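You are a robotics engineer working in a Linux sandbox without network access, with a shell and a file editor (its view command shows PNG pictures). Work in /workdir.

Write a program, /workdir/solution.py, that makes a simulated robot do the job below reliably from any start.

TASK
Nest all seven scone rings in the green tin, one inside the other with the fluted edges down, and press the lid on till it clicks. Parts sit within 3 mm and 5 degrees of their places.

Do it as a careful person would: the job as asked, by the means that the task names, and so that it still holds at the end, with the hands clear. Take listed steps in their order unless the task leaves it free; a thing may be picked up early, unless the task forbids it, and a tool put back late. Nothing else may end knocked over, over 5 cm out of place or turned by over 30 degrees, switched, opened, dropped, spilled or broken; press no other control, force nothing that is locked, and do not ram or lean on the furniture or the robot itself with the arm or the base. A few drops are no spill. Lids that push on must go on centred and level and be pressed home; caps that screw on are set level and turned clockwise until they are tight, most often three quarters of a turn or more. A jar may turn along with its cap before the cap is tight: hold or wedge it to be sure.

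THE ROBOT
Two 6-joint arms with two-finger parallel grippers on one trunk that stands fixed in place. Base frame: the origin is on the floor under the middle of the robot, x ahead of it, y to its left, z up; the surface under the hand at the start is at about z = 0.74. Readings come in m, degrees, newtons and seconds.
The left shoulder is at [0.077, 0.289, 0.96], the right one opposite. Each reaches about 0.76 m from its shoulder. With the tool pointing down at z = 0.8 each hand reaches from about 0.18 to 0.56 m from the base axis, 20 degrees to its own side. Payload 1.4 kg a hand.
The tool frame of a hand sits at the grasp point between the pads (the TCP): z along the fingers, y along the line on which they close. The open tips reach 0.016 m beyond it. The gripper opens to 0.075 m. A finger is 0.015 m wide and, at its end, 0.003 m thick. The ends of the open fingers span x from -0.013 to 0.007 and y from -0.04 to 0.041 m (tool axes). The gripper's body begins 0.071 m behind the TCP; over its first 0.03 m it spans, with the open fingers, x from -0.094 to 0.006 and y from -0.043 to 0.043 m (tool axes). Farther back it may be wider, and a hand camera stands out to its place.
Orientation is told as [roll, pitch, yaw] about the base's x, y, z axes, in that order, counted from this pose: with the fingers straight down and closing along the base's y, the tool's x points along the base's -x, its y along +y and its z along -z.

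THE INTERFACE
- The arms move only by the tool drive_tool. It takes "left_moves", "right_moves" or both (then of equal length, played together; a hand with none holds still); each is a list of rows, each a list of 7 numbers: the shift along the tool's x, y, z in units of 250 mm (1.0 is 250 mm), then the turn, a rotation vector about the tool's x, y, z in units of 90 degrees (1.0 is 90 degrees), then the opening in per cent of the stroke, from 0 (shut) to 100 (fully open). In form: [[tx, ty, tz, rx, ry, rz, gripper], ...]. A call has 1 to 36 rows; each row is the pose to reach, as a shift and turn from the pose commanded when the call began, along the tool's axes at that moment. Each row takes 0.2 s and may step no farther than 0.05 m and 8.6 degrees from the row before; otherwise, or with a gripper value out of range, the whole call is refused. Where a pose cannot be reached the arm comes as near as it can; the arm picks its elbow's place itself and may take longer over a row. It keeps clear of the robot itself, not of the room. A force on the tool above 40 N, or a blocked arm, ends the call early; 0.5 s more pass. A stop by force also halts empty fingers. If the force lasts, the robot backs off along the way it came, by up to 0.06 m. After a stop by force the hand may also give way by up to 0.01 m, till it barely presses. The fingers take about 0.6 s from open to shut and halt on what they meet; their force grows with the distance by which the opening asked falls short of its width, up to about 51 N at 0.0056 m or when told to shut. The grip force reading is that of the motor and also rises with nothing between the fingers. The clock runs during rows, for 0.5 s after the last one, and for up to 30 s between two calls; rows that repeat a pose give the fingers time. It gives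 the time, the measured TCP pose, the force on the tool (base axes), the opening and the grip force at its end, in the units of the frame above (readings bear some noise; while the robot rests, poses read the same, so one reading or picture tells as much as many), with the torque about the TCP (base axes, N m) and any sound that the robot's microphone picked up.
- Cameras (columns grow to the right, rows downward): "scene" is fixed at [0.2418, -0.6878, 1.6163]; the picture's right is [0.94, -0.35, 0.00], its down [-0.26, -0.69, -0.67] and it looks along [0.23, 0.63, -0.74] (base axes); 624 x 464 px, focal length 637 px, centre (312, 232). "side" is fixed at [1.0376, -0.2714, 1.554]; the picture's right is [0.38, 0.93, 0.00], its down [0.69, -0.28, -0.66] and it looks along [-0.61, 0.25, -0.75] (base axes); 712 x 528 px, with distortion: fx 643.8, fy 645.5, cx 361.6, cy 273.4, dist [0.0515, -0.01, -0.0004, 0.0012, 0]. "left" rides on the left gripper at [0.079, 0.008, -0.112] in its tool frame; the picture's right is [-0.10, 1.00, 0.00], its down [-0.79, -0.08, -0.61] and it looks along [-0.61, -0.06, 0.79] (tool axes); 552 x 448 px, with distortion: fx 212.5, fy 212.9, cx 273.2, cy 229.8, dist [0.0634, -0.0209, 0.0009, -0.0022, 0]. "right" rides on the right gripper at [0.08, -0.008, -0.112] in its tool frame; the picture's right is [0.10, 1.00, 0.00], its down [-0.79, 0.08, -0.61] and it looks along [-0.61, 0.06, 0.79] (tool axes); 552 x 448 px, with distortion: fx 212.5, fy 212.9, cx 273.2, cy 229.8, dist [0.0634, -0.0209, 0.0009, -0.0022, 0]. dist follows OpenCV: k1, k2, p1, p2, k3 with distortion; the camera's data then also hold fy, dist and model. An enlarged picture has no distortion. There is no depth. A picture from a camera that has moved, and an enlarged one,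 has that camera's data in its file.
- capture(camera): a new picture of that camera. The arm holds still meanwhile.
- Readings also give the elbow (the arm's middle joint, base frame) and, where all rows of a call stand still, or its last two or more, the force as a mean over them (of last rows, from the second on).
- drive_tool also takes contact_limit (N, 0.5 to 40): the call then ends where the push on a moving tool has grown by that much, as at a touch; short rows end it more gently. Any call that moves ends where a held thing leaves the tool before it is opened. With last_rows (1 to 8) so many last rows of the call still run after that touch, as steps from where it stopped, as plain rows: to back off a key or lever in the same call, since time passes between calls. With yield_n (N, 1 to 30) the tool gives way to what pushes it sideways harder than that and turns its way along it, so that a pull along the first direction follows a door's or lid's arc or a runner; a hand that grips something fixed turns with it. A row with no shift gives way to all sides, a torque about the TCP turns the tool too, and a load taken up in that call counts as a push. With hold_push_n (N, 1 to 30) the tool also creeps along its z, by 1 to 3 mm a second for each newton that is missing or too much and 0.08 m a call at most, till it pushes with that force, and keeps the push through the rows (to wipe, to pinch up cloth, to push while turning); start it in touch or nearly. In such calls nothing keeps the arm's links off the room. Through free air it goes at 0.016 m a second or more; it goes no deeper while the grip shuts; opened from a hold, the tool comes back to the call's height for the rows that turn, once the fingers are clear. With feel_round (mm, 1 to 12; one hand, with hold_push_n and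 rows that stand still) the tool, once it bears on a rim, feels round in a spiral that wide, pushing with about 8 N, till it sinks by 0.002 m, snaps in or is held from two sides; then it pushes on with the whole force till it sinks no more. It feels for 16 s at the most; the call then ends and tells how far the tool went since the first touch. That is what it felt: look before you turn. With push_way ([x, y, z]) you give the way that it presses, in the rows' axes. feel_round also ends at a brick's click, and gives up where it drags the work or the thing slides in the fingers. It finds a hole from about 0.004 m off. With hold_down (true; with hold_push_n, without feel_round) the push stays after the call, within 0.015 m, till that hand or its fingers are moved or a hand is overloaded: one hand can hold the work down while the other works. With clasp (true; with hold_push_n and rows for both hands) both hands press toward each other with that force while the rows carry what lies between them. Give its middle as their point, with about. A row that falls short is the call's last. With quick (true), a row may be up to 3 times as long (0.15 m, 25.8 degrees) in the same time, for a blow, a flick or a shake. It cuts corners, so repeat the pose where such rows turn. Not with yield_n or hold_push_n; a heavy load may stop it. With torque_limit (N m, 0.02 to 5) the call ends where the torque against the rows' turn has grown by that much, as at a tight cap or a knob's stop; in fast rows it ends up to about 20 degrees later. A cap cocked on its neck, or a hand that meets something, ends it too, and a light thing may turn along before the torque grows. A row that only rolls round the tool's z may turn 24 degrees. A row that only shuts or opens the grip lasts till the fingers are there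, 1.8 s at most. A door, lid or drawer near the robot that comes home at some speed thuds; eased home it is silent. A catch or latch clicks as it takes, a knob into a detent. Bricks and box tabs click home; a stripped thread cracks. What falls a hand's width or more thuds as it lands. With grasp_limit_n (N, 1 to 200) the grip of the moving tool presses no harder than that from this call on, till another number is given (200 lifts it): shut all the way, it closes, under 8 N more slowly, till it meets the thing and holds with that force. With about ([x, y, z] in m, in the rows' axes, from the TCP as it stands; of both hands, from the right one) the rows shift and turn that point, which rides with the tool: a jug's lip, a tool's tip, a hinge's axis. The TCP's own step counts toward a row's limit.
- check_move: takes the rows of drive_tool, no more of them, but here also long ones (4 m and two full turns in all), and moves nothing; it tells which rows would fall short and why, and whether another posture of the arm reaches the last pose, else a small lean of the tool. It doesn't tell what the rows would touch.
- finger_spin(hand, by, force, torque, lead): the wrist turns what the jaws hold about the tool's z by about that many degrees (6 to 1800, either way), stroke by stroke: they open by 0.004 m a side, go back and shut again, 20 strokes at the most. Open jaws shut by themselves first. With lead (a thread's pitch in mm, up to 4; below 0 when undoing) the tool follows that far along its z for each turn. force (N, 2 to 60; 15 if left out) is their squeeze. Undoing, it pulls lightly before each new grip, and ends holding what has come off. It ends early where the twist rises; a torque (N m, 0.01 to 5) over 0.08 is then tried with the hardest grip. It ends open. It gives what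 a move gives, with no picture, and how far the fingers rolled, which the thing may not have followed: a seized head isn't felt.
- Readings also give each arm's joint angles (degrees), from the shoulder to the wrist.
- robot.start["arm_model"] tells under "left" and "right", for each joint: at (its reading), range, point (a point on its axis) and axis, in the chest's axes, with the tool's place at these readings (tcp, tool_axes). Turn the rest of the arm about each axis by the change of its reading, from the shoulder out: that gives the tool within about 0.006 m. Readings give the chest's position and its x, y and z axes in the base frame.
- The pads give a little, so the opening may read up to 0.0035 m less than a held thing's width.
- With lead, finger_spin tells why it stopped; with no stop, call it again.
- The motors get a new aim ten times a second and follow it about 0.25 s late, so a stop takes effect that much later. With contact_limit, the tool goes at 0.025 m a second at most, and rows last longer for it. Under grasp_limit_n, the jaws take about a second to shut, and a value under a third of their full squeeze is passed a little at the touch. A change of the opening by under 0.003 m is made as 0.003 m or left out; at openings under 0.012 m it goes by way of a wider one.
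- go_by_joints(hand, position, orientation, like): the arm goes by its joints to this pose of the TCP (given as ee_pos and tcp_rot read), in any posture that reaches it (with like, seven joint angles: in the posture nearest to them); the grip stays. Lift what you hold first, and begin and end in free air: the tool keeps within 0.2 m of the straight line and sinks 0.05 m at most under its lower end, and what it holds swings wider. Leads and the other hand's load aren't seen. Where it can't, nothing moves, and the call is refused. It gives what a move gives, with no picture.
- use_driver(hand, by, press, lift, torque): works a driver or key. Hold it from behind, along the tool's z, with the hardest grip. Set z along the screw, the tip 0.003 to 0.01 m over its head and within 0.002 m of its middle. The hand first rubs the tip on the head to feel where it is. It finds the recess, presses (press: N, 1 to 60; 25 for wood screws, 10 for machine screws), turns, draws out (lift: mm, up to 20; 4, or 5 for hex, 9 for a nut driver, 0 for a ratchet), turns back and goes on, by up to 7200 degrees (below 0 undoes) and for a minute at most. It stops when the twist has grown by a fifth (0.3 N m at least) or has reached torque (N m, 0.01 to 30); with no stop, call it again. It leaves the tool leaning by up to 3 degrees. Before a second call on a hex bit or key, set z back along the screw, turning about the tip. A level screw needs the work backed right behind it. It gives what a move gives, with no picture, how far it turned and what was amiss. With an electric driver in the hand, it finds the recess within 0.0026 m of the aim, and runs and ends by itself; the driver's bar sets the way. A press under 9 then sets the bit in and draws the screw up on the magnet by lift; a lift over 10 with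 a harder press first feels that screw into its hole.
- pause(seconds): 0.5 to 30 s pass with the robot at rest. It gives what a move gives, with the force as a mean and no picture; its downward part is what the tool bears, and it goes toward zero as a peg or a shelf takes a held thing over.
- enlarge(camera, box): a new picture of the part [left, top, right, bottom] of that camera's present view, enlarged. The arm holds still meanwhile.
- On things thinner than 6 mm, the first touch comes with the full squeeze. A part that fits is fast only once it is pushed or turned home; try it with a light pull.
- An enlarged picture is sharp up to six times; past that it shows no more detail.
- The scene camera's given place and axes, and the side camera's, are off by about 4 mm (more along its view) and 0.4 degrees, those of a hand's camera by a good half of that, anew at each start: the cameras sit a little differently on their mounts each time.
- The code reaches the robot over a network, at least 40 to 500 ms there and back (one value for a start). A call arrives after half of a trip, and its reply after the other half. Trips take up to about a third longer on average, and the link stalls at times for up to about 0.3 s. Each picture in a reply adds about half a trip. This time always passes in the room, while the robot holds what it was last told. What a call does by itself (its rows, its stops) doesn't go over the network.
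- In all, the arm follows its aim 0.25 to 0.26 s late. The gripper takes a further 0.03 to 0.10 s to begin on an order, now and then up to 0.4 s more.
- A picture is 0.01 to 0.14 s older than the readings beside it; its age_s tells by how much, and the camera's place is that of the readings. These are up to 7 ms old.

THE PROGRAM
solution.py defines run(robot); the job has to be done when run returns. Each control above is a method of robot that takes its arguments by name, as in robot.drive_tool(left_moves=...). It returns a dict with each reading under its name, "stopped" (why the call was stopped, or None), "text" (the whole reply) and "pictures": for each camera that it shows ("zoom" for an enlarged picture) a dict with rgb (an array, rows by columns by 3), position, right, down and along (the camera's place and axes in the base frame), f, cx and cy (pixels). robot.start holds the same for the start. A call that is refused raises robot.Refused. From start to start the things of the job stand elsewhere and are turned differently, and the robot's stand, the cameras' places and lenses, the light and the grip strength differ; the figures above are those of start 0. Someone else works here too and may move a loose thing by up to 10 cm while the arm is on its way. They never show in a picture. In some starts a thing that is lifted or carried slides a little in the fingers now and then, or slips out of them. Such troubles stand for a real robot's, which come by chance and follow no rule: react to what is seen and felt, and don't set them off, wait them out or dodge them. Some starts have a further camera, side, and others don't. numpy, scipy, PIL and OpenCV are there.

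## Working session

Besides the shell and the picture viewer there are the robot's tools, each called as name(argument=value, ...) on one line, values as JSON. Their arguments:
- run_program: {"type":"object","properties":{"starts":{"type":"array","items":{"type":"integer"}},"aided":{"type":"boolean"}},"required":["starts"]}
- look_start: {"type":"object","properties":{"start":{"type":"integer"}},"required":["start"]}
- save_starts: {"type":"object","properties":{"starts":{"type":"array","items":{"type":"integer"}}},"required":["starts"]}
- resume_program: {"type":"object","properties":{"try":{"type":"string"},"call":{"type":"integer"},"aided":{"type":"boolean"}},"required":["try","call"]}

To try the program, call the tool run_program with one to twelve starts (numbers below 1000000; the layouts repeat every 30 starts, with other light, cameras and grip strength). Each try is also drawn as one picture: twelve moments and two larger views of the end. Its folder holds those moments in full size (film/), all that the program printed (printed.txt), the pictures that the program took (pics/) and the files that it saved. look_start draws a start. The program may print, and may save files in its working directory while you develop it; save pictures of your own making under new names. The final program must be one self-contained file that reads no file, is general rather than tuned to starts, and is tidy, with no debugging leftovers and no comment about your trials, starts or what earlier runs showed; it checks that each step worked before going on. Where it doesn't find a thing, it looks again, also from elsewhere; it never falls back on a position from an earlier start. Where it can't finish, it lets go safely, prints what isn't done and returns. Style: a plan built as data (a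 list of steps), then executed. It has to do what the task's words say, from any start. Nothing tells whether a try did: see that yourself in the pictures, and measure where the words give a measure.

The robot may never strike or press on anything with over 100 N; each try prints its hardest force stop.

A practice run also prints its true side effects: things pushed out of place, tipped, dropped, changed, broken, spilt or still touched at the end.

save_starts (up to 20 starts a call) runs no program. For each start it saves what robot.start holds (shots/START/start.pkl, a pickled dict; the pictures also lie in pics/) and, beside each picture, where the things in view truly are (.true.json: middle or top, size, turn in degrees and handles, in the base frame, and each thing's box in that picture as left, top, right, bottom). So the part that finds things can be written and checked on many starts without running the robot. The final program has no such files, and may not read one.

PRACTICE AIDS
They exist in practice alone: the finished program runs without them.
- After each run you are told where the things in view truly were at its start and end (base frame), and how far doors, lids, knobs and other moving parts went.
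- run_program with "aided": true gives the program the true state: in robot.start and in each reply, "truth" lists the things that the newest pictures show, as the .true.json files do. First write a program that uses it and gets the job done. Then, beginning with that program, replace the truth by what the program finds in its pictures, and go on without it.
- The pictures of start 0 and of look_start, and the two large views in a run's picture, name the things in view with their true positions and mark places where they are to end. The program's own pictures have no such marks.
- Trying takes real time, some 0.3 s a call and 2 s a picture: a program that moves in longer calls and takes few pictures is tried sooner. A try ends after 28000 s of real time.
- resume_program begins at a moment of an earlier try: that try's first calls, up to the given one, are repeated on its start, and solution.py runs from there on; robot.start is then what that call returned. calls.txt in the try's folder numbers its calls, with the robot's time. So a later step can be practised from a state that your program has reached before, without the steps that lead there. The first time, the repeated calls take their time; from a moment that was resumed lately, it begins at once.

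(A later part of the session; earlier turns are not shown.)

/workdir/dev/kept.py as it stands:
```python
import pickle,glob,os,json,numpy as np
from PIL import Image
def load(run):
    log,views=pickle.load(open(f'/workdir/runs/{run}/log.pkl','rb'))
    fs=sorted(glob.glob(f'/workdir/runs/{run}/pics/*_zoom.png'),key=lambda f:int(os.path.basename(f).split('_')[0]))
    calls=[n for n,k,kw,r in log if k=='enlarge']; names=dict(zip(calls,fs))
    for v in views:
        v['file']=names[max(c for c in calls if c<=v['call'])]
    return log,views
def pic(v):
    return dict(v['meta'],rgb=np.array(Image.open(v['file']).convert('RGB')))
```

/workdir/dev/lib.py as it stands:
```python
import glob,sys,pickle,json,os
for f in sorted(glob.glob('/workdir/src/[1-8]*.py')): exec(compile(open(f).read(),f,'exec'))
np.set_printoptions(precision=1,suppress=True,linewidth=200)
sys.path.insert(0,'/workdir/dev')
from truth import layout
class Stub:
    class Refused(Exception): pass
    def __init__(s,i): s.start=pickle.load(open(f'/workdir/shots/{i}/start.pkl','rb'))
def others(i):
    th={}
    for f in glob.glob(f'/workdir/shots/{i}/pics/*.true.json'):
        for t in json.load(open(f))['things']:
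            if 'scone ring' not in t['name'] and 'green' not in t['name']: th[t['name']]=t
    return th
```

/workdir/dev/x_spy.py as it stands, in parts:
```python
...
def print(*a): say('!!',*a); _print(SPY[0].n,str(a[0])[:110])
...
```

run_program(starts=[137,160,161,162,163,164,165,166,167,168,169,170], aided=true)

```text
start 137: the program ran to its end; ended at 715 s after 617 calls; force stops 0; side effects: none; picture: runs/034_start137/film.png
truly, at the start (base frame, m): green ring tin middle [0.597, -0.14, 0.76], turned 167.0 degrees; fluted scone ring middle [0.391, -0.008, 0.756], turned 103.0 degrees; fluted scone ring middle [0.414, 0.064, 0.756], turned -82.0 degrees; fluted scone ring middle [0.457, -0.185, 0.756], turned -170.0 degrees; fluted scone ring middle [0.398, 0.154, 0.756], turned -174.0 degrees; fluted scone ring middle [0.39, -0.092, 0.756], turned -124.0 degrees; fluted scone ring middle [0.583, 0.082, 0.756], turned 45.0 degrees; fluted scone ring middle [0.524, -0.345, 0.756], turned -163.0 degrees; green tin lid middle [0.583, 0.291, 0.757], turned 13.0 degrees; spare oven door middle [0.497, -0.623, 0.78], turned -90.0 degrees; black pivot nut middle [0.421, -0.732, 0.797], turned -90.0 degrees; brass keeper nut middle [0.389, -0.782, 0.8], turned -90.0 degrees; latch keeper middle [0.421, -0.782, 0.784], turned -90.0 degrees; brass keeper nut middle [0.453, -0.782, 0.8], turned -90.0 degrees; new latch middle [0.421, -0.788, 0.799], turned -90.0 degrees
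truly, at the end (base frame, m): green ring tin middle [0.495, -0.102, 0.76], turned -163.0 degrees; fluted scone ring middle [0.495, -0.101, 0.76], turned 87.0 degrees; fluted scone ring middle [0.495, -0.102, 0.76], turned -103.0 degrees; fluted scone ring middle [0.495, -0.102, 0.76], turned -162.0 degrees; fluted scone ring middle [0.495, -0.102, 0.76], turned 158.0 degrees; fluted scone ring middle [0.494, -0.102, 0.76], turned -132.0 degrees; fluted scone ring middle [0.495, -0.102, 0.76], turned 22.0 degrees; fluted scone ring middle [0.495, -0.102, 0.76], turned -134.0 degrees; green tin lid middle [0.495, -0.102, 0.788], turned -39.0 degrees; spare oven door middle [0.497, -0.623, 0.78], turned -90.0 degrees; brass keeper nut middle [0.389, -0.782, 0.8], turned -90.0 degrees
97 Could not stand the tin within easy reach: the tin is no longer where it was.
617 All seven rings are nested in the tin and the lid has clicked on.

start 160: the program ran to its end; ended at 784 s after 574 calls; force stops 0; side effects: none; picture: runs/034_start160/film.png
truly, at the start (base frame, m): green ring tin middle [0.48, -0.116, 0.76], turned -50.0 degrees; fluted scone ring middle [0.46, 0.148, 0.756], turned 120.0 degrees; fluted scone ring middle [0.309, -0.079, 0.756], turned 54.0 degrees; fluted scone ring middle [0.609, -0.194, 0.756], turned -133.0 degrees; fluted scone ring middle [0.611, -0.064, 0.756], turned -75.0 degrees; fluted scone ring middle [0.413, -0.325, 0.756], turned -119.0 degrees; fluted scone ring middle [0.487, 0.049, 0.756], turned -70.0 degrees; fluted scone ring middle [0.607, -0.334, 0.756], turned -132.0 degrees; green tin lid middle [0.571, 0.292, 0.757], turned 109.0 degrees
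truly, at the end (base frame, m): green ring tin middle [0.361, 0.015, 0.76], turned -26.0 degrees; fluted scone ring middle [0.362, 0.015, 0.76], turned 97.0 degrees; fluted scone ring middle [0.361, 0.015, 0.76], turned 68.0 degrees; fluted scone ring middle [0.361, 0.014, 0.76], turned -97.0 degrees; fluted scone ring middle [0.361, 0.015, 0.76], turned -52.0 degrees; fluted scone ring middle [0.362, 0.014, 0.76], turned -66.0 degrees; fluted scone ring middle [0.362, 0.014, 0.76], turned -82.0 degrees; fluted scone ring middle [0.361, 0.015, 0.76], turned -60.0 degrees; green tin lid middle [0.361, 0.015, 0.788], turned 66.0 degrees; spare oven door middle [0.497, -0.623, 0.78], turned -90.0 degrees; black pivot nut middle [0.421, -0.732, 0.797], turned -90.0 degrees; brass keeper nut middle [0.389, -0.782, 0.8], turned -90.0 degrees
97 Could not nest the 90 mm ring: the 90 mm ring is no longer where it was.
574 All seven rings are nested in the tin and the lid has clicked on.

start 161: the program ran to its end; ended at 565 s after 495 calls; force stops 0; side effects: none; picture: runs/034_start161/film.png
truly, at the start (base frame, m): green ring tin middle [0.307, -0.12, 0.76], turned 18.0 degrees; fluted scone ring middle [0.39, 0.11, 0.756], turned 25.0 degrees; fluted scone ring middle [0.561, -0.055, 0.756], turned 149.0 degrees; fluted scone ring middle [0.481, -0.099, 0.756], turned 58.0 degrees; fluted scone ring middle [0.369, 0.19, 0.756], turned 24.0 degrees; fluted scone ring middle [0.466, -0.203, 0.756], turned 169.0 degrees; fluted scone ring middle [0.496, 0.082, 0.756], turned 19.0 degrees; fluted scone ring middle [0.547, -0.343, 0.756], turned 174.0 degrees; green tin lid middle [0.552, 0.255, 0.757], turned 98.0 degrees; spare oven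 door middle [0.497, -0.623, 0.78], turned -90.0 degrees; black pivot nut middle [0.421, -0.732, 0.797], turned -90.0 degrees; brass keeper nut middle [0.389, -0.782, 0.8], turned -90.0 degrees; latch keeper middle [0.421, -0.782, 0.784], turned -90.0 degrees; brass keeper nut middle [0.453, -0.782, 0.8], turned -90.0 degrees; new latch middle [0.421, -0.787, 0.799], turned -90.0 degrees
truly, at the end (base frame, m): green ring tin middle [0.362, -0.036, 0.76], turned 25.0 degrees; fluted scone ring middle [0.363, -0.037, 0.76], turned 6.0 degrees; fluted scone ring middle [0.362, -0.036, 0.76], turned 164.0 degrees; fluted scone ring middle [0.361, -0.037, 0.76], turned 73.0 degrees; fluted scone ring middle [0.362, -0.036, 0.76], turned -5.0 degrees; fluted scone ring middle [0.361, -0.036, 0.76], turned -161.0 degrees; fluted scone ring middle [0.362, -0.037, 0.76], turned -3.0 degrees; fluted scone ring middle [0.363, -0.036, 0.76], turned -139.0 degrees; green tin lid middle [0.362, -0.036, 0.788], turned 54.0 degrees; spare oven door middle [0.497, -0.623, 0.78], turned -90.0 degrees; black pivot nut middle [0.421, -0.732, 0.797], turned -90.0 degrees; brass keeper nut middle [0.389, -0.782, 0.8], turned -90.0 degrees
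495 All seven rings are nested in the tin and the lid has clicked on.

start 162: the program ran to its end; ended at 643 s after 562 calls; force stops 0; side effects: none; picture: runs/034_start162/film.png
truly, at the start (base frame, m): green ring tin middle [0.432, 0.346, 0.76], turned 36.0 degrees; fluted scone ring middle [0.489, 0.055, 0.756], turned -13.0 degrees; fluted scone ring middle [0.203, 0.425, 0.756], turned 168.0 degrees; fluted scone ring middle [0.576, 0.045, 0.756], turned 70.0 degrees; fluted scone ring middle [0.239, 0.239, 0.756], turned -166.0 degrees; fluted scone ring middle [0.486, 0.219, 0.756], turned -28.0 degrees; fluted scone ring middle [0.342, 0.168, 0.756], turned -146.0 degrees; fluted scone ring middle [0.664, 0.153, 0.756], turned -167.0 degrees; green tin lid middle [0.316, 0.49, 0.757], turned -107.0 degrees; leaflet middle [0.63, 0.452, 0.873], turned -43.0 degrees
truly, at the end (base frame, m): green ring tin middle [0.433, 0.346, 0.76], turned 36.0 degrees; fluted scone ring middle [0.433, 0.346, 0.76], turned 24.0 degrees; fluted scone ring middle [0.433, 0.346, 0.76], turned 137.0 degrees; fluted scone ring middle [0.433, 0.345, 0.76], turned 103.0 degrees; fluted scone ring middle [0.433, 0.345, 0.76], turned -101.0 degrees; fluted scone ring middle [0.433, 0.346, 0.76], turned -12.0 degrees; fluted scone ring middle [0.433, 0.346, 0.76], turned -119.0 degrees; fluted scone ring middle [0.433, 0.346, 0.76], turned -149.0 degrees; green tin lid middle [0.433, 0.346, 0.788], turned -136.0 degrees; leaflet middle [0.63, 0.452, 0.873], turned -43.0 degrees
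562 All seven rings are nested in the tin and the lid has clicked on.

start 163: the program ran to its end; ended at 932 s after 742 calls; force stops 1, the hardest at 40 N; side effects: none; picture: runs/034_start163/film.png
truly, at the start (base frame, m): green ring tin middle [0.372, -0.196, 0.76], turned -89.0 degrees; fluted scone ring middle [0.517, 0.159, 0.756], turned -168.0 degrees; fluted scone ring middle [0.31, -0.005, 0.756], turned -125.0 degrees; fluted scone ring middle [0.503, -0.108, 0.756], turned -65.0 degrees; fluted scone ring middle [0.414, 0.188, 0.756], turned 108.0 degrees; fluted scone ring middle [0.481, 0.061, 0.756], turned -142.0 degrees; fluted scone ring middle [0.617, 0.093, 0.756], turned 102.0 degrees; fluted scone ring middle [0.56, -0.214, 0.756], turned 15.0 degrees; green tin lid middle [0.428, 0.326, 0.757], turned -120.0 degrees; black pivot nut middle [0.421, -0.632, 0.797], turned -90.0 degrees; brass keeper nut middle [0.389, -0.682, 0.8], turned -90.0 degrees; spare oven door middle [0.497, -0.523, 0.78], turned -90.0 degrees; latch keeper middle [0.421, -0.682, 0.784], turned -90.0 degrees; brass keeper nut middle [0.453, -0.682, 0.8], turned -90.0 degrees; new latch middle [0.421, -0.688, 0.799], turned -90.0 degrees
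truly, at the end (base frame, m): green ring tin middle [0.371, -0.195, 0.76], turned -88.0 degrees; fluted scone ring middle [0.371, -0.196, 0.76], turned 153.0 degrees; fluted scone ring middle [0.371, -0.196, 0.76], turned -157.0 degrees; fluted scone ring middle [0.371, -0.196, 0.76], turned -70.0 degrees; fluted scone ring middle [0.37, -0.196, 0.76], turned 61.0 degrees; fluted scone ring middle [0.371, -0.196, 0.76], turned -164.0 degrees; fluted scone ring middle [0.372, -0.196, 0.76], turned 60.0 degrees; fluted scone ring middle [0.371, -0.197, 0.76], turned 25.0 degrees; green tin lid middle [0.394, 0.0, 0.757], turned -165.0 degrees; black pivot nut middle [0.421, -0.632, 0.797], turned -90.0 degrees; spare oven door middle [0.497, -0.523, 0.78], turned -90.0 degrees; latch keeper middle [0.421, -0.682, 0.784], turned -90.0 degrees; brass keeper nut middle [0.453, -0.682, 0.8], turned -90.0 degrees; new latch middle [0.421, -0.688, 0.799], turned -90.0 degrees
588 Could not press the lid on: the right arm stopped short (stopped in row 4 (right hand): the force on the tool 
632 Could not press the lid on: the right hand does not settle where it should.
652 Could not press the lid on: the right hand does not settle where it should.
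672 Could not press the lid on: the right hand does not settle where it should.
706 Could not press the lid on: the right hand does not settle where it should.
740 Could not press the lid on: the right hand does not settle where it should.
742 Not done: press the lid on; take the hands clear.

start 164: the program ran to its end; ended at 560 s after 530 calls; force stops 0; side effects: none; picture: runs/034_start164/film.png
truly, at the start (base frame, m): green ring tin middle [0.577, -0.123, 0.76], turned 19.0 degrees; fluted scone ring middle [0.431, -0.156, 0.756], turned 60.0 degrees; fluted scone ring middle [0.486, -0.001, 0.756], turned -67.0 degrees; fluted scone ring middle [0.317, -0.052, 0.756], turned -79.0 degrees; fluted scone ring middle [0.352, 0.033, 0.756], turned -24.0 degrees; fluted scone ring middle [0.528, -0.265, 0.756], turned -55.0 degrees; fluted scone ring middle [0.369, 0.235, 0.756], turned 155.0 degrees; fluted scone ring middle [0.324, -0.28, 0.756], turned -92.0 degrees; green tin lid middle [0.653, 0.226, 0.757], turned -90.0 degrees
truly, at the end (base frame, m): green ring tin middle [0.424, -0.073, 0.76], turned 31.0 degrees; fluted scone ring middle [0.423, -0.074, 0.76], turned 71.0 degrees; fluted scone ring middle [0.424, -0.074, 0.76], turned -69.0 degrees; fluted scone ring middle [0.423, -0.073, 0.76], turned -91.0 degrees; fluted scone ring middle [0.424, -0.074, 0.76], turned -42.0 degrees; fluted scone ring middle [0.423, -0.074, 0.76], turned -29.0 degrees; fluted scone ring middle [0.424, -0.073, 0.76], turned 103.0 degrees; fluted scone ring middle [0.424, -0.074, 0.76], turned -65.0 degrees; green tin lid middle [0.424, -0.073, 0.788], turned -124.0 degrees; spare oven door middle [0.497, -0.623, 0.78],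 turned -90.0 degrees; black pivot nut middle [0.421, -0.732, 0.797], turned -90.0 degrees; brass keeper nut middle [0.389, -0.782, 0.8], turned -90.0 degrees
530 All seven rings are nested in the tin and the lid has clicked on.

start 165: the program ran to its end; ended at 625 s after 562 calls; force stops 0; side effects: none; picture: runs/034_start165/film.png
truly, at the start (base frame, m): green ring tin middle [0.495, -0.06, 0.76], turned -173.0 degrees; fluted scone ring middle [0.322, -0.025, 0.756], turned -63.0 degrees; fluted scone ring middle [0.517, 0.061, 0.756], turned 11.0 degrees; fluted scone ring middle [0.383, -0.303, 0.756], turned 15.0 degrees; fluted scone ring middle [0.429, 0.167, 0.756], turned -126.0 degrees; fluted scone ring middle [0.602, 0.065, 0.756], turned 160.0 degrees; fluted scone ring middle [0.324, 0.097, 0.756], turned 6.0 degrees; fluted scone ring middle [0.563, -0.195, 0.756], turned -14.0 degrees; green tin lid middle [0.6, 0.216, 0.757], turned -94.0 degrees; black pivot nut middle [0.421, -0.682, 0.797], turned -90.0 degrees; spare oven door middle [0.497, -0.573, 0.78], turned -90.0 degrees; brass keeper nut middle [0.389, -0.732, 0.8], turned -90.0 degrees; latch keeper middle [0.421, -0.732, 0.784], turned -90.0 degrees; brass keeper nut middle [0.453, -0.732, 0.8], turned -90.0 degrees; new latch middle [0.421, -0.737, 0.799], turned -90.0 degrees
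truly, at the end (base frame, m): green ring tin middle [0.397, 0.006, 0.76], turned -160.0 degrees; fluted scone ring middle [0.397, 0.006, 0.76], turned -53.0 degrees; fluted scone ring middle [0.397, 0.006, 0.76], turned -3.0 degrees; fluted scone ring middle [0.396, 0.005, 0.76], turned 57.0 degrees; fluted scone ring middle [0.397, 0.006, 0.76], turned -147.0 degrees; fluted scone ring middle [0.397, 0.006, 0.76], turned 158.0 degrees; fluted scone ring middle [0.396, 0.006, 0.76], turned 1.0 degrees; fluted scone ring middle [0.397, 0.006, 0.76], turned 43.0 degrees; green tin lid middle [0.397, 0.006, 0.788], turned -126.0 degrees; black pivot nut middle [0.421, -0.682, 0.797], turned -90.0 degrees; spare oven door middle [0.497, -0.573, 0.78], turned -90.0 degrees; brass keeper nut middle [0.389, -0.732, 0.8], turned -90.0 degrees; latch keeper middle [0.421, -0.732, 0.784], turned -90.0 degrees; brass keeper nut middle [0.453, -0.732, 0.8], turned -90.0 degrees; new latch middle [0.421, -0.737, 0.799], turned -90.0 degrees
97 Could not nest the 90 mm ring: the 90 mm ring is no longer where it was.
562 All seven rings are nested in the tin and the lid has clicked on.

start 166: the program ran to its end; ended at 765 s after 553 calls; force stops 0; side effects: none; picture: runs/034_start166/film.png
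truly, at the start (base frame, m): green ring tin middle [0.509, -0.146, 0.76], turned 2.0 degrees; fluted scone ring middle [0.397, 0.048, 0.756], turned 56.0 degrees; fluted scone ring middle [0.509, 0.026, 0.756], turned 78.0 degrees; fluted scone ring middle [0.342, -0.134, 0.756], turned -174.0 degrees; fluted scone ring middle [0.329, 0.035, 0.756], turned 180.0 degrees; fluted scone ring middle [0.639, -0.134, 0.756], turned -77.0 degrees; fluted scone ring middle [0.639, -0.023, 0.756], turned -5.0 degrees; fluted scone ring middle [0.578, -0.35, 0.756], turned 3.0 degrees; green tin lid middle [0.563, 0.244, 0.757], turned 43.0 degrees
truly, at the end (base frame, m): green ring tin middle [0.491, -0.171, 0.76], turned 0.0 degrees; fluted scone ring middle [0.491, -0.171, 0.76], turned 28.0 degrees; fluted scone ring middle [0.49, -0.171, 0.76], turned 58.0 degrees; fluted scone ring middle [0.49, -0.171, 0.76], turned 172.0 degrees; fluted scone ring middle [0.491, -0.171, 0.76], turned 145.0 degrees; fluted scone ring middle [0.49, -0.171, 0.76], turned -116.0 degrees; fluted scone ring middle [0.491, -0.171, 0.76], turned -8.0 degrees; fluted scone ring middle [0.49, -0.172, 0.76], turned 28.0 degrees; green tin lid middle [0.491, -0.171, 0.788], turned -9.0 degrees; spare oven door middle [0.497, -0.623, 0.78], turned -90.0 degrees; black pivot nut middle [0.421, -0.732, 0.797], turned -90.0 degrees; brass keeper nut middle [0.389, -0.782, 0.8], turned -90.0 degrees
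553 All seven rings are nested in the tin and the lid has clicked on.

start 167: the program ran to its end; ended at 822 s after 751 calls; force stops 0; side effects: none; picture: runs/034_start167/film.png
truly, at the start (base frame, m): green ring tin middle [0.597, -0.14, 0.76], turned 167.0 degrees; fluted scone ring middle [0.391, -0.008, 0.756], turned 103.0 degrees; fluted scone ring middle [0.414, 0.064, 0.756], turned -82.0 degrees; fluted scone ring middle [0.457, -0.185, 0.756], turned -170.0 degrees; fluted scone ring middle [0.398, 0.154, 0.756], turned -174.0 degrees; fluted scone ring middle [0.39, -0.092, 0.756], turned -124.0 degrees; fluted scone ring middle [0.583, 0.082, 0.756], turned 45.0 degrees; fluted scone ring middle [0.524, -0.345, 0.756], turned -163.0 degrees; green tin lid middle [0.583, 0.291, 0.757], turned 13.0 degrees
truly, at the end (base frame, m): green ring tin middle [0.495, -0.103, 0.76], turned 176.0 degrees; fluted scone ring middle [0.495, -0.103, 0.76], turned 86.0 degrees; fluted scone ring middle [0.495, -0.103, 0.76], turned -102.0 degrees; fluted scone ring middle [0.495, -0.103, 0.76], turned -146.0 degrees; fluted scone ring middle [0.495, -0.102, 0.76], turned 157.0 degrees; fluted scone ring middle [0.494, -0.103, 0.76], turned -130.0 degrees; fluted scone ring middle [0.495, -0.103, 0.76], turned 21.0 degrees; fluted scone ring middle [0.495, -0.103, 0.76], turned -133.0 degrees; green tin lid middle [0.495, -0.103, 0.788], turned -39.0 degrees; spare oven door middle [0.497, -0.623, 0.78], turned -90.0 degrees; brass keeper nut middle [0.389, -0.782, 0.8], turned -90.0 degrees
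420 Could not nest the 50 mm ring: the 50 mm ring is no longer where it was.
606 Could not nest the 30 mm ring: something is in the right hand's way.
751 All seven rings are nested in the tin and the lid has clicked on.

start 168: the program ran to its end; ended at 820 s after 590 calls; force stops 0; side effects: none; picture: runs/034_start168/film.png
truly, at the start (base frame, m): green ring tin middle [0.459, -0.091, 0.76], turned 112.0 degrees; fluted scone ring middle [0.283, 0.062, 0.756], turned -70.0 degrees; fluted scone ring middle [0.324, -0.021, 0.756], turned -42.0 degrees; fluted scone ring middle [0.635, -0.272, 0.756], turned 31.0 degrees; fluted scone ring middle [0.495, 0.072, 0.756], turned -120.0 degrees; fluted scone ring middle [0.627, -0.093, 0.756], turned -38.0 degrees; fluted scone ring middle [0.599, 0.07, 0.756], turned -177.0 degrees; fluted scone ring middle [0.347, -0.263, 0.756], turned -127.0 degrees; green tin lid middle [0.427, 0.225, 0.757], turned 15.0 degrees
truly, at the end (base frame, m): green ring tin middle [0.459, -0.092, 0.76], turned 112.0 degrees; fluted scone ring middle [0.458, -0.092, 0.76], turned -101.0 degrees; fluted scone ring middle [0.458, -0.092, 0.76], turned -60.0 degrees; fluted scone ring middle [0.459, -0.091, 0.76], turned 55.0 degrees; fluted scone ring middle [0.458, -0.091, 0.76], turned -141.0 degrees; fluted scone ring middle [0.458, -0.091, 0.76], turned -28.0 degrees; fluted scone ring middle [0.459, -0.092, 0.76], turned 171.0 degrees; fluted scone ring middle [0.458, -0.092, 0.76], turned -106.0 degrees; green tin lid middle [0.459, -0.092, 0.788], turned -25.0 degrees; spare oven door middle [0.497, -0.623, 0.78], turned -90.0 degrees; brass keeper nut middle [0.389, -0.782, 0.8],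 turned -90.0 degrees
139 Could not nest the 80 mm ring: the 80 mm ring is no longer where it was.
590 All seven rings are nested in the tin and the lid has clicked on.

start 169: the program ran to its end; ended at 745 s after 686 calls; force stops 0; side effects: none; picture: runs/034_start169/film.png
truly, at the start (base frame, m): green ring tin middle [0.367, -0.121, 0.76], turned -168.0 degrees; fluted scone ring middle [0.371, 0.012, 0.756], turned 105.0 degrees; fluted scone ring middle [0.479, -0.06, 0.756], turned 4.0 degrees; fluted scone ring middle [0.371, -0.24, 0.756], turned -134.0 degrees; fluted scone ring middle [0.592, 0.047, 0.756], turned -48.0 degrees; fluted scone ring middle [0.575, -0.192, 0.756], turned -156.0 degrees; fluted scone ring middle [0.457, 0.108, 0.756], turned 117.0 degrees; fluted scone ring middle [0.651, -0.347, 0.756], turned 100.0 degrees; green tin lid middle [0.61, 0.293, 0.757], turned 95.0 degrees
truly, at the end (base frame, m): green ring tin middle [0.367, -0.121, 0.76], turned -168.0 degrees; fluted scone ring middle [0.367, -0.122, 0.76], turned 92.0 degrees; fluted scone ring middle [0.366, -0.122, 0.76], turned 5.0 degrees; fluted scone ring middle [0.366, -0.122, 0.76], turned -114.0 degrees; fluted scone ring middle [0.367, -0.122, 0.76], turned -66.0 degrees; fluted scone ring middle [0.366, -0.122, 0.76], turned -137.0 degrees; fluted scone ring middle [0.368, -0.121, 0.76], turned 101.0 degrees; fluted scone ring middle [0.368, -0.121, 0.76], turned 151.0 degrees; green tin lid middle [0.367, -0.121, 0.788], turned 50.0 degrees; spare oven door middle [0.497, -0.623, 0.78], turned -90.0 degrees; brass keeper nut middle [0.389, -0.782, 0.8], turned -90.0 degrees
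72 Could not nest the 90 mm ring: the 90 mm ring is no longer where it was.
263 Could not nest the 60 mm ring: the left arm stopped short (stopped in row 6 (left hand): the held thing left t
511 Could not nest the 30 mm ring: something is in the right hand's way.
686 All seven rings are nested in the tin and the lid has clicked on.

start 170: the program ran to its end; ended at 683 s after 546 calls; force stops 0; side effects: none; picture: runs/034_start170/film.png
truly, at the start (base frame, m): green ring tin middle [0.293, 0.062, 0.76], turned -110.0 degrees; fluted scone ring middle [0.617, 0.048, 0.756], turned -111.0 degrees; fluted scone ring middle [0.425, 0.203, 0.756], turned -5.0 degrees; fluted scone ring middle [0.439, 0.049, 0.756], turned -127.0 degrees; fluted scone ring middle [0.326, 0.196, 0.756], turned -52.0 degrees; fluted scone ring middle [0.499, -0.051, 0.756], turned 148.0 degrees; fluted scone ring middle [0.571, 0.138, 0.756], turned 170.0 degrees; fluted scone ring middle [0.471, -0.174, 0.756], turned -87.0 degrees; green tin lid middle [0.662, 0.273, 0.757], turned 159.0 degrees
truly, at the end (base frame, m): green ring tin middle [0.293, 0.061, 0.76], turned -110.0 degrees; fluted scone ring middle [0.294, 0.062, 0.76], turned -138.0 degrees; fluted scone ring middle [0.293, 0.062, 0.76], turned -35.0 degrees; fluted scone ring middle [0.293, 0.062, 0.76], turned -139.0 degrees; fluted scone ring middle [0.292, 0.062, 0.76], turned -76.0 degrees; fluted scone ring middle [0.293, 0.063, 0.76], turned 177.0 degrees; fluted scone ring middle [0.294, 0.062, 0.76], turned 139.0 degrees; fluted scone ring middle [0.292, 0.06, 0.76], turned -47.0 degrees; green tin lid middle [0.293, 0.061, 0.788], turned 115.0 degrees; black pivot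 nut middle [0.421, -0.682, 0.797], turned -90.0 degrees; spare oven door middle [0.497, -0.573, 0.78], turned -90.0 degrees; brass keeper nut middle [0.389, -0.732, 0.8], turned -90.0 degrees; latch keeper middle [0.421, -0.732, 0.784], turned -90.0 degrees; brass keeper nut middle [0.453, -0.732, 0.8], turned -90.0 degrees; new latch middle [0.421, -0.738, 0.799], turned -90.0 degrees
546 All seven rings are nested in the tin and the lid has clicked on.
```

```bash
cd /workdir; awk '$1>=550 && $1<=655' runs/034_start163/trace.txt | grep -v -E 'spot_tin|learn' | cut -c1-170
```

```text
550   sight follow lid sup 0.29 d [4.8 8.  2.5] z 2.5 tilt [-0.3  0.1] vs true [0.8 2. ]
552   sight follow lid sup 0.30 d [-0.3  0.1 -0.3] z 2.1 tilt [-0.5  0. ] vs true [0.5 2.1]
554   sight follow lid sup 0.30 d [-1.   0.   0.2] z 2.3 tilt [-0.5 -0.1] vs true [-0.6  2.1]
556   sight follow lid sup 0.30 d [-0.2 -0.2 -0.6] z 1.7 tilt [-0.6 -0.1] vs true [-0.7  1.9]
558   sight follow lid sup 0.30 d [0.3 0.  0.6] z 2.3 tilt [-0.6 -0.1] vs true [-0.4  1.9]
560   sight follow lid sup 0.30 d [-0.5  0.2 -0.2] z 2.1 tilt [-0.6 -0.1] vs true [-1.   2.1]
563 picked lid right lean 20 gap 22.4 grip_height 17.1 tilt [-0.1  0. ]
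565 post left True [256.2 -16.4 935.4] tin [ 368.5 -198. ]
566   tin sup 0.42 z 2.1 mid [-3.1  1.6 91.5] err [-0.4 -0.2 -2. ] tilt [0.1 0.2] 0 F [1.7 1.  0.1]
567     cross left tin 0.17 held 0.11 by [0. 0. 0.] err [-0.4 -0.2 -2. ]
569   tin sup 0.42 z 1.4 mid [-2.1  0.5 63.5] err [-0.  -0.1 -2. ] tilt [0.1 0.1] 0 F [-3.8 -1.   0.4]
570     cross left tin 0.19 held 0.21 by [-2.8 -0.2  2.5] err [-2.8 -0.4  0.5]
572   tin sup 0.42 z 1.3 mid [-1.3 -1.  63.1] err [-3.  -0.4  0.6] tilt [ 0.6 -0.1] 1 F [-7.7 -1.3  0.9]
573     cross left tin 0.19 held 0.22 by [-2.7 -0.2  2.4] err [-5.8 -0.6  3. ]
575   TRACK lid sup 0.31 unseen 0 change [-1.4  0.2  1.5] [0.  1.5 0. ] drift [ 2.5  0.  -3.7] [ 0.   0.7 -0. ] gap 22.4
575   tin sup 0.43 z 0.8 mid [ 1.2 -0.6 49.4] err [-3.7 -0.   1.9] tilt [ 2.1 -0. ] 1 F [0.3 0.1 0.3]
576     cross left tin 0.17 held 0.08 by [0. 0. 0.] err [-3.7 -0.   1.9]
578   tin sup 0.43 z 1.2 mid [-0.  -0.6 43.7] err [-3.  -0.6  2.2] tilt [ 0.2 -0.1] 1 F [ 1.1  1.  -1.4]
579     cross left tin 0.02 held 0.15 by [0. 0. 0.] err [-3.  -0.6  2.2]
581   press 5 miss [ 2.2 -0.3  5.5] [ 0.  -0.3  0.3] F [-2.3  0.9 10.9] None
582   press 10 miss [1.7 0.3 4.4] [ 0.1 -0.3  0.4] F [-3.4 -0.3 15.7] None
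583   press 15 miss [1.3 0.3 3.9] [ 0.1 -0.2  0.4] F [-1.   0.3 20.7] None
584   press 20 miss [0.1 0.8 2.5] [0.2 0.1 0.5] F [-2.8  0.1 23.6] None
585   press 25 miss [-4.5  0.5 -2. ] [0.3 1.1 0.4] F [-2.6  0.3 27.1] None
586   press 30 miss [-5.4  0.7 -2.3] [0.4 1.4 0.5] F [-3.3  0.  29.9] None
587   press 35 miss [-6.   2.  -3.3] [0.5 1.7 0.7] F [-3.4  1.2 34.5] None
588 !! Could not press the lid on: the right arm stopped short (stopped in row 4 (right hand): the force on the tool passed its limit at 40 N (the readings are from after
596 put down lid [420.   0.]
600   sight glance lid sup 0.54 d [-13.  -15.6   1.5] z 1.5 tilt [-0.6  1.5] vs true [ -2.  -13.6]
604   sight follow lid sup 0.32 d [ 1.6 14.5  1. ] z 1.0 tilt [-0.5 -0.2] vs true [-0.6  1.1]
606   sight follow lid sup 0.34 d [-0.9  0.  -0.3] z 0.7 tilt [-0.5  0.1] vs true [-1.4  1.1]
608   sight follow lid sup 0.35 d [ 1.2 -1.3  0.4] z 1.1 tilt [-0.6  0.2] vs true [-0.2 -0.2]
610   sight follow lid sup 0.35 d [ 0.  -0.1  0. ] z 1.1 tilt [-0.6  0.2] vs true [-0.2 -0.3]
612   sight follow lid sup 0.35 d [ 0.3 -0.2 -0.5] z 0.6 tilt [-0.7  0.3] vs true [ 0.1 -0.5]
614   sight follow lid sup 0.35 d [-0.5  1.3  0.9] z 1.5 tilt [-0.7  0.2] vs true [-0.4  0.7]
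616   sight follow lid sup 0.35 d [-0.6 -0.  -0.2] z 1.4 tilt [-0.5  0.1] vs true [-1.   0.7]
618   sight follow lid sup 0.35 d [ 0.3 -0.7 -0.1] z 1.3 tilt [-0.6  0.1] vs true [-0.7  0. ]
620   sight follow lid sup 0.34 d [ 0.6 -0.5 -0.9] z 0.3 tilt [-0.6  0.2] vs true [-0.2 -0.5]
622   sight follow lid sup 0.34 d [0.1 0.2 0.8] z 1.1 tilt [-0.6  0.2] vs true [-0.1 -0.3]
624   sight follow lid sup 0.34 d [-1.1  0.9 -0.2] z 1.0 tilt [-0.6  0.1] vs true [-1.2  0.6]
626   sight follow lid sup 0.34 d [ 0.9 -1.2 -0.2] z 0.7 tilt [-0.5  0.1] vs true [-0.4 -0.7]
628   sight follow lid sup 0.34 d [0.1 0.1 0.3] z 1.0 tilt [-0.6  0.1] vs true [-0.3 -0.5]
630   sight follow lid sup 0.34 d [0.1 0.1 0. ] z 1.0 tilt [-0.6  0.1] vs true [-0.2 -0.4]
632   sight follow lid sup 0.34 d [-0.3 -0.  -0. ] z 1.0 tilt [-0.5  0.1] vs true [-0.5 -0.4]
632 !! Could not press the lid on: the right hand does not settle where it should.
635   sight glance lid sup 0.35 d [ 3.8 -2.3  1.1] z 1.1 tilt [-0.9  0.5] vs true [ 3.4 -2.7]
638   sight follow lid sup 0.35 d [-3.4  3.4  1. ] z 1.0 tilt [-0.4 -0.4] vs true [-0.5  1. ]
640   sight follow lid sup 0.38 d [-0.4 -1.  -0. ] z 1.0 tilt [-0.4 -0.4] vs true [-0.9  0.1]
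642   sight follow lid sup 0.38 d [ 1.  -0.7  0.5] z 1.5 tilt [-0.5 -0.4] vs true [ 0.2 -0.6]
644   sight follow lid sup 0.38 d [ 0.   0.1 -0.4] z 1.1 tilt [-0.6 -0.4] vs true [ 0.2 -0.5]
646   sight follow lid sup 0.37 d [-0.1  0.3 -0.2] z 1.0 tilt [-0.6 -0.3] vs true [ 0.1 -0.2]
648   sight follow lid sup 0.38 d [-0.4  0.1  0.8] z 1.7 tilt [-0.3 -0.4] vs true [-0.2 -0.1]
650   sight follow lid sup 0.38 d [ 0.2  0.3 -0.6] z 1.1 tilt [-0.6 -0.4] vs true [-0.   0.1]
652   sight follow lid sup 0.38 d [ 0.4 -0.3  0.3] z 1.3 tilt [-0.5 -0.4] vs true [ 0.3 -0.2]
652 !! Could not press the lid on: the right hand does not settle where it should.
655   sight glance lid sup 0.35 d [ 2.7 -1.5  0.6] z 0.6 tilt [-1.   0.2] vs true [ 3.  -1.7]
```

```bash
cd /workdir; python dev/show.py tmp/c.png 3 400 034_start163:566,567,570,573,578,579; python - <<'E'
import pickle,numpy as np
np.set_printoptions(precision=1,suppress=True,linewidth=200)
for s in pickle.load(open('runs/034_start163/steers.pkl','rb')):
    if 590<=s['call']<=652: print(s['call'],s['who'],'want',s['want'],'miss',s['miss'],'dq',np.degrees(s['dq']),'e',np.degrees(s['e']))
E
grep -E 'cross' runs/034_start163/trace.txt | awk '{print $1,$3,$5,$7}' | paste - - - - - - | cut -c1-200
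```

```text
590 lift want [ 0.  0. 24.] miss [-12.7  -0.1 -13.2] dq [ 0.  -1.4 -2.   7.   0.   0. ] e [ 0.  -2.3 -0.5 -1.1 -0.   0.1]
592 put_down want [ 15.1  -4.4 -38. ] miss [-12.5   7.   -9.2] dq [ 0.3  4.6  3.8 -9.1  0.1  0.7] e [-0.4 -0.2 -0.8 -1.1  1.3 -0.8]
593 put_down want [12.5 -7.  -6.8] miss [-12.3   5.5  -1.1] dq [ 0.   1.2 -0.3 -0.5  0.4 -0.2] e [-0.5  0.5 -0.8 -2.6  0.9 -1.2]
594 put_down want [12.3 -5.5 -8.9] miss [-12.3   5.8   7.6] dq [ 0.1  0.2 -0.1 -0.1  0.2  0. ] e [-0.6  1.5 -0.4 -4.1  0.8 -1.1]
596 lift want [ 0.   0.  41.6] miss [-12.4   4.4 -19. ] dq [ 0.1 -1.9 -2.7  8.1 -1.   0.2] e [-0.1 -2.4 -1.  -0.4  0.8 -0.2]
605 close_in want [23.6  4.7 -4.2] miss [-14.3   6.5 -16.6] dq [ 1.2  4.2 -2.1 -1.8 -0.4  0.2] e [-0.1 -1.5 -0.8 -1.2  1.4 -1. ]
607 close_in want [13.6 -6.  16.4] miss [-11.9   5.2 -16.1] dq [-0.1  0.4 -0.6  0.3 -0.2 -0.1] e [-0.2 -2.4 -0.8 -0.9  1.6 -0.9]
609 close_in want [12.  -6.9 16.5] miss [-12.6   6.7 -16.3] dq [ 0.  -0.2  0.2 -0.1  0.1  0. ] e [-0.4 -2.2 -1.3 -0.6  1.6 -0.9]
611 close_in want [12.5 -6.8 16.4] miss [-11.6   6.  -15.5] dq [-0.1  0.  -0.2  0.2  0.   0.1] e [-0.3 -2.3 -1.  -0.8  1.5 -1. ]
613 close_in want [11.7 -6.4 15. ] miss [-12.    5.7 -15.8] dq [-0.2  0.1  0.1 -0.2 -0.2 -0.1] e [-0.2 -2.2 -1.1 -0.7  1.8 -0.9]
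615 close_in want [12.4 -4.5 16.7] miss [-11.4   7.1 -15.8] dq [ 0.4  0.1 -0.4  0.4  0.1  0. ] e [-0.1 -2.4 -0.9 -0.8  1.7 -0.9]
617 close_in want [10.9 -6.8 15.7] miss [-10.8   6.5 -14.8] dq [ 0.  -0.1 -0.2  0.2  0.2  0. ] e [-0.4 -2.3 -0.7 -1.1  1.3 -1. ]
619 close_in want [10.5 -7.3 -1.4] miss [-11.8   6.7 -13.3] dq [-0.1  1.5  1.2 -2.6 -0.2  0.1] e [-0.3 -1.5 -0.8 -0.9  1.6 -1. ]
621 close_in want [11.9 -7.4 12.3] miss [-11.4   5.7 -13.9] dq [-0.2  0.   0.5 -0.8  0.1 -0.1] e [-0.2 -2.1 -0.9 -0.9  1.6 -0.9]
623 close_in want [11.6 -5.5 14.7] miss [-11.8   7.7 -14.9] dq [0.3 0.  0.  0.1 0.1 0.2] e [-0.3 -2.2 -0.9 -0.8  1.6 -0.9]
625 close_in want [11.5 -6.4 14.7] miss [-12.    5.  -14.6] dq [-0.2  0.  -0.1  0.2 -0.2 -0.3] e [-0.1 -2.2 -0.8 -1.   1.6 -0.7]
627 close_in want [11.8 -6.4 14.3] miss [-13.    6.2 -15.9] dq [ 0.   0.   0.3 -0.3  0.  -0.1] e [-0.3 -2.3 -1.1 -0.8  1.6 -0.7]
629 close_in want [13.1 -6.1 16.2] miss [-11.2   5.7 -15. ] dq [ 0.  -0.1  0.1 -0.3  0.1  0. ] e [-0.3 -2.1 -1.2 -0.4  1.4 -0.8]
631 close_in want [11.3 -5.7 15. ] miss [-11.    5.7 -15. ] dq [ 0.   0.2 -0.5  0.5  0.   0.1] e [-0.3 -2.4 -0.7 -0.9  1.5 -0.8]
639 close_in want [ 11.5  -0.7 -13.2] miss [-15.1   7.6 -18.7] dq [ 1.   2.7  3.4 -5.7  0.4  0.7] e [-0.2 -1.5 -0.9 -0.7  1.7 -0.6]
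641 close_in want [14.2 -8.  18.6] miss [-13.1   6.9 -15.4] dq [-0.1 -0.1 -0.7  0.7  0.  -0.5] e [-0.5 -2.1 -1.2 -0.6  1.6 -0.7]
643 close_in want [13.4 -8.  15.9] miss [-10.2   6.2 -13.2] dq [-0.2  0.  -0.7  0.4  0.1  0.1] e [-0.4 -2.1 -0.7 -1.1  1.5 -0.7]
645 close_in want [10.3 -6.2 12.8] miss [-11.7   5.9 -14.9] dq [-0.1  0.1  0.3 -0.3 -0.1  0. ] e [-0.3 -2.1 -1.2 -0.8  1.5 -0.8]
647 close_in want [11.8 -5.7 14.7] miss [-11.8   4.4 -14.2] dq [-0.1 -0.1  0.   0.   0.1  0. ] e [-0.1 -2.  -1.2 -0.9  1.5 -0.7]
649 close_in want [11.5 -4.1 15. ] miss [-11.2   6.4 -15.7] dq [ 0.3  0.2  0.  -0.1 -0.1  0. ] e [-0.3 -2.2 -1.1 -0.7  1.5 -0.8]
651 close_in want [11.5 -6.3 15.1] miss [-10.8   6.  -15.9] dq [-0.1  0.2 -0.3  0.2 -0.1  0.1] e [-0.2 -2.4 -0.7 -1.   1.7 -0.9]
91 left 0.18 0.15	94 left 0.18 0.19	97 left 0.19 0.18	100 left 0.19 0.20	103 left 0.07 0.20	106 left 0.07 0.21
154 left 0.18 0.16	157 left 0.18 0.22	160 left 0.18 0.23	163 left 0.18 0.28	166 left 0.18 0.27	169 left 0.18 0.33
172 left 0.08 0.19	175 left 0.10 0.14	217 left 0.17 0.18	220 left 0.18 0.21	223 left 0.17 0.30	226 left 0.17 0.28
229 left 0.18 0.27	232 left 0.18 0.36	235 left 0.17 0.37	238 left 0.10 0.18	282 left 0.17 0.17	285 left 0.17 0.24
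288 left 0.17 0.36	291 left 0.17 0.37	294 left 0.17 0.38	297 left 0.17 0.25	300 left 0.10 0.15	345 left 0.17 0.08
348 left 0.17 0.17	351 left 0.17 0.44	354 left 0.17 0.45	357 left 0.12 0.11	360 left 0.13 0.17	363 left 0.12 0.22
386 left 0.17 0.00	389 left 0.17 0.48	392 left 0.17 0.45	395 left 0.17 0.43	398 left 0.17 0.34	401 left 0.17 0.30
404 left 0.17 0.23	473 left 0.17 0.00	476 left 0.17 0.00	479 left 0.17 0.00	482 left 0.17 0.00	485 left 0.17 0.32
488 left 0.17 0.30	491 left 0.17 0.36	494 left 0.17 0.25	497 left 0.17 0.27	500 left 0.16 0.17	567 left 0.17 0.11
570 left 0.19 0.21	573 left 0.19 0.22	576 left 0.17 0.08	579 left 0.02 0.15		
```

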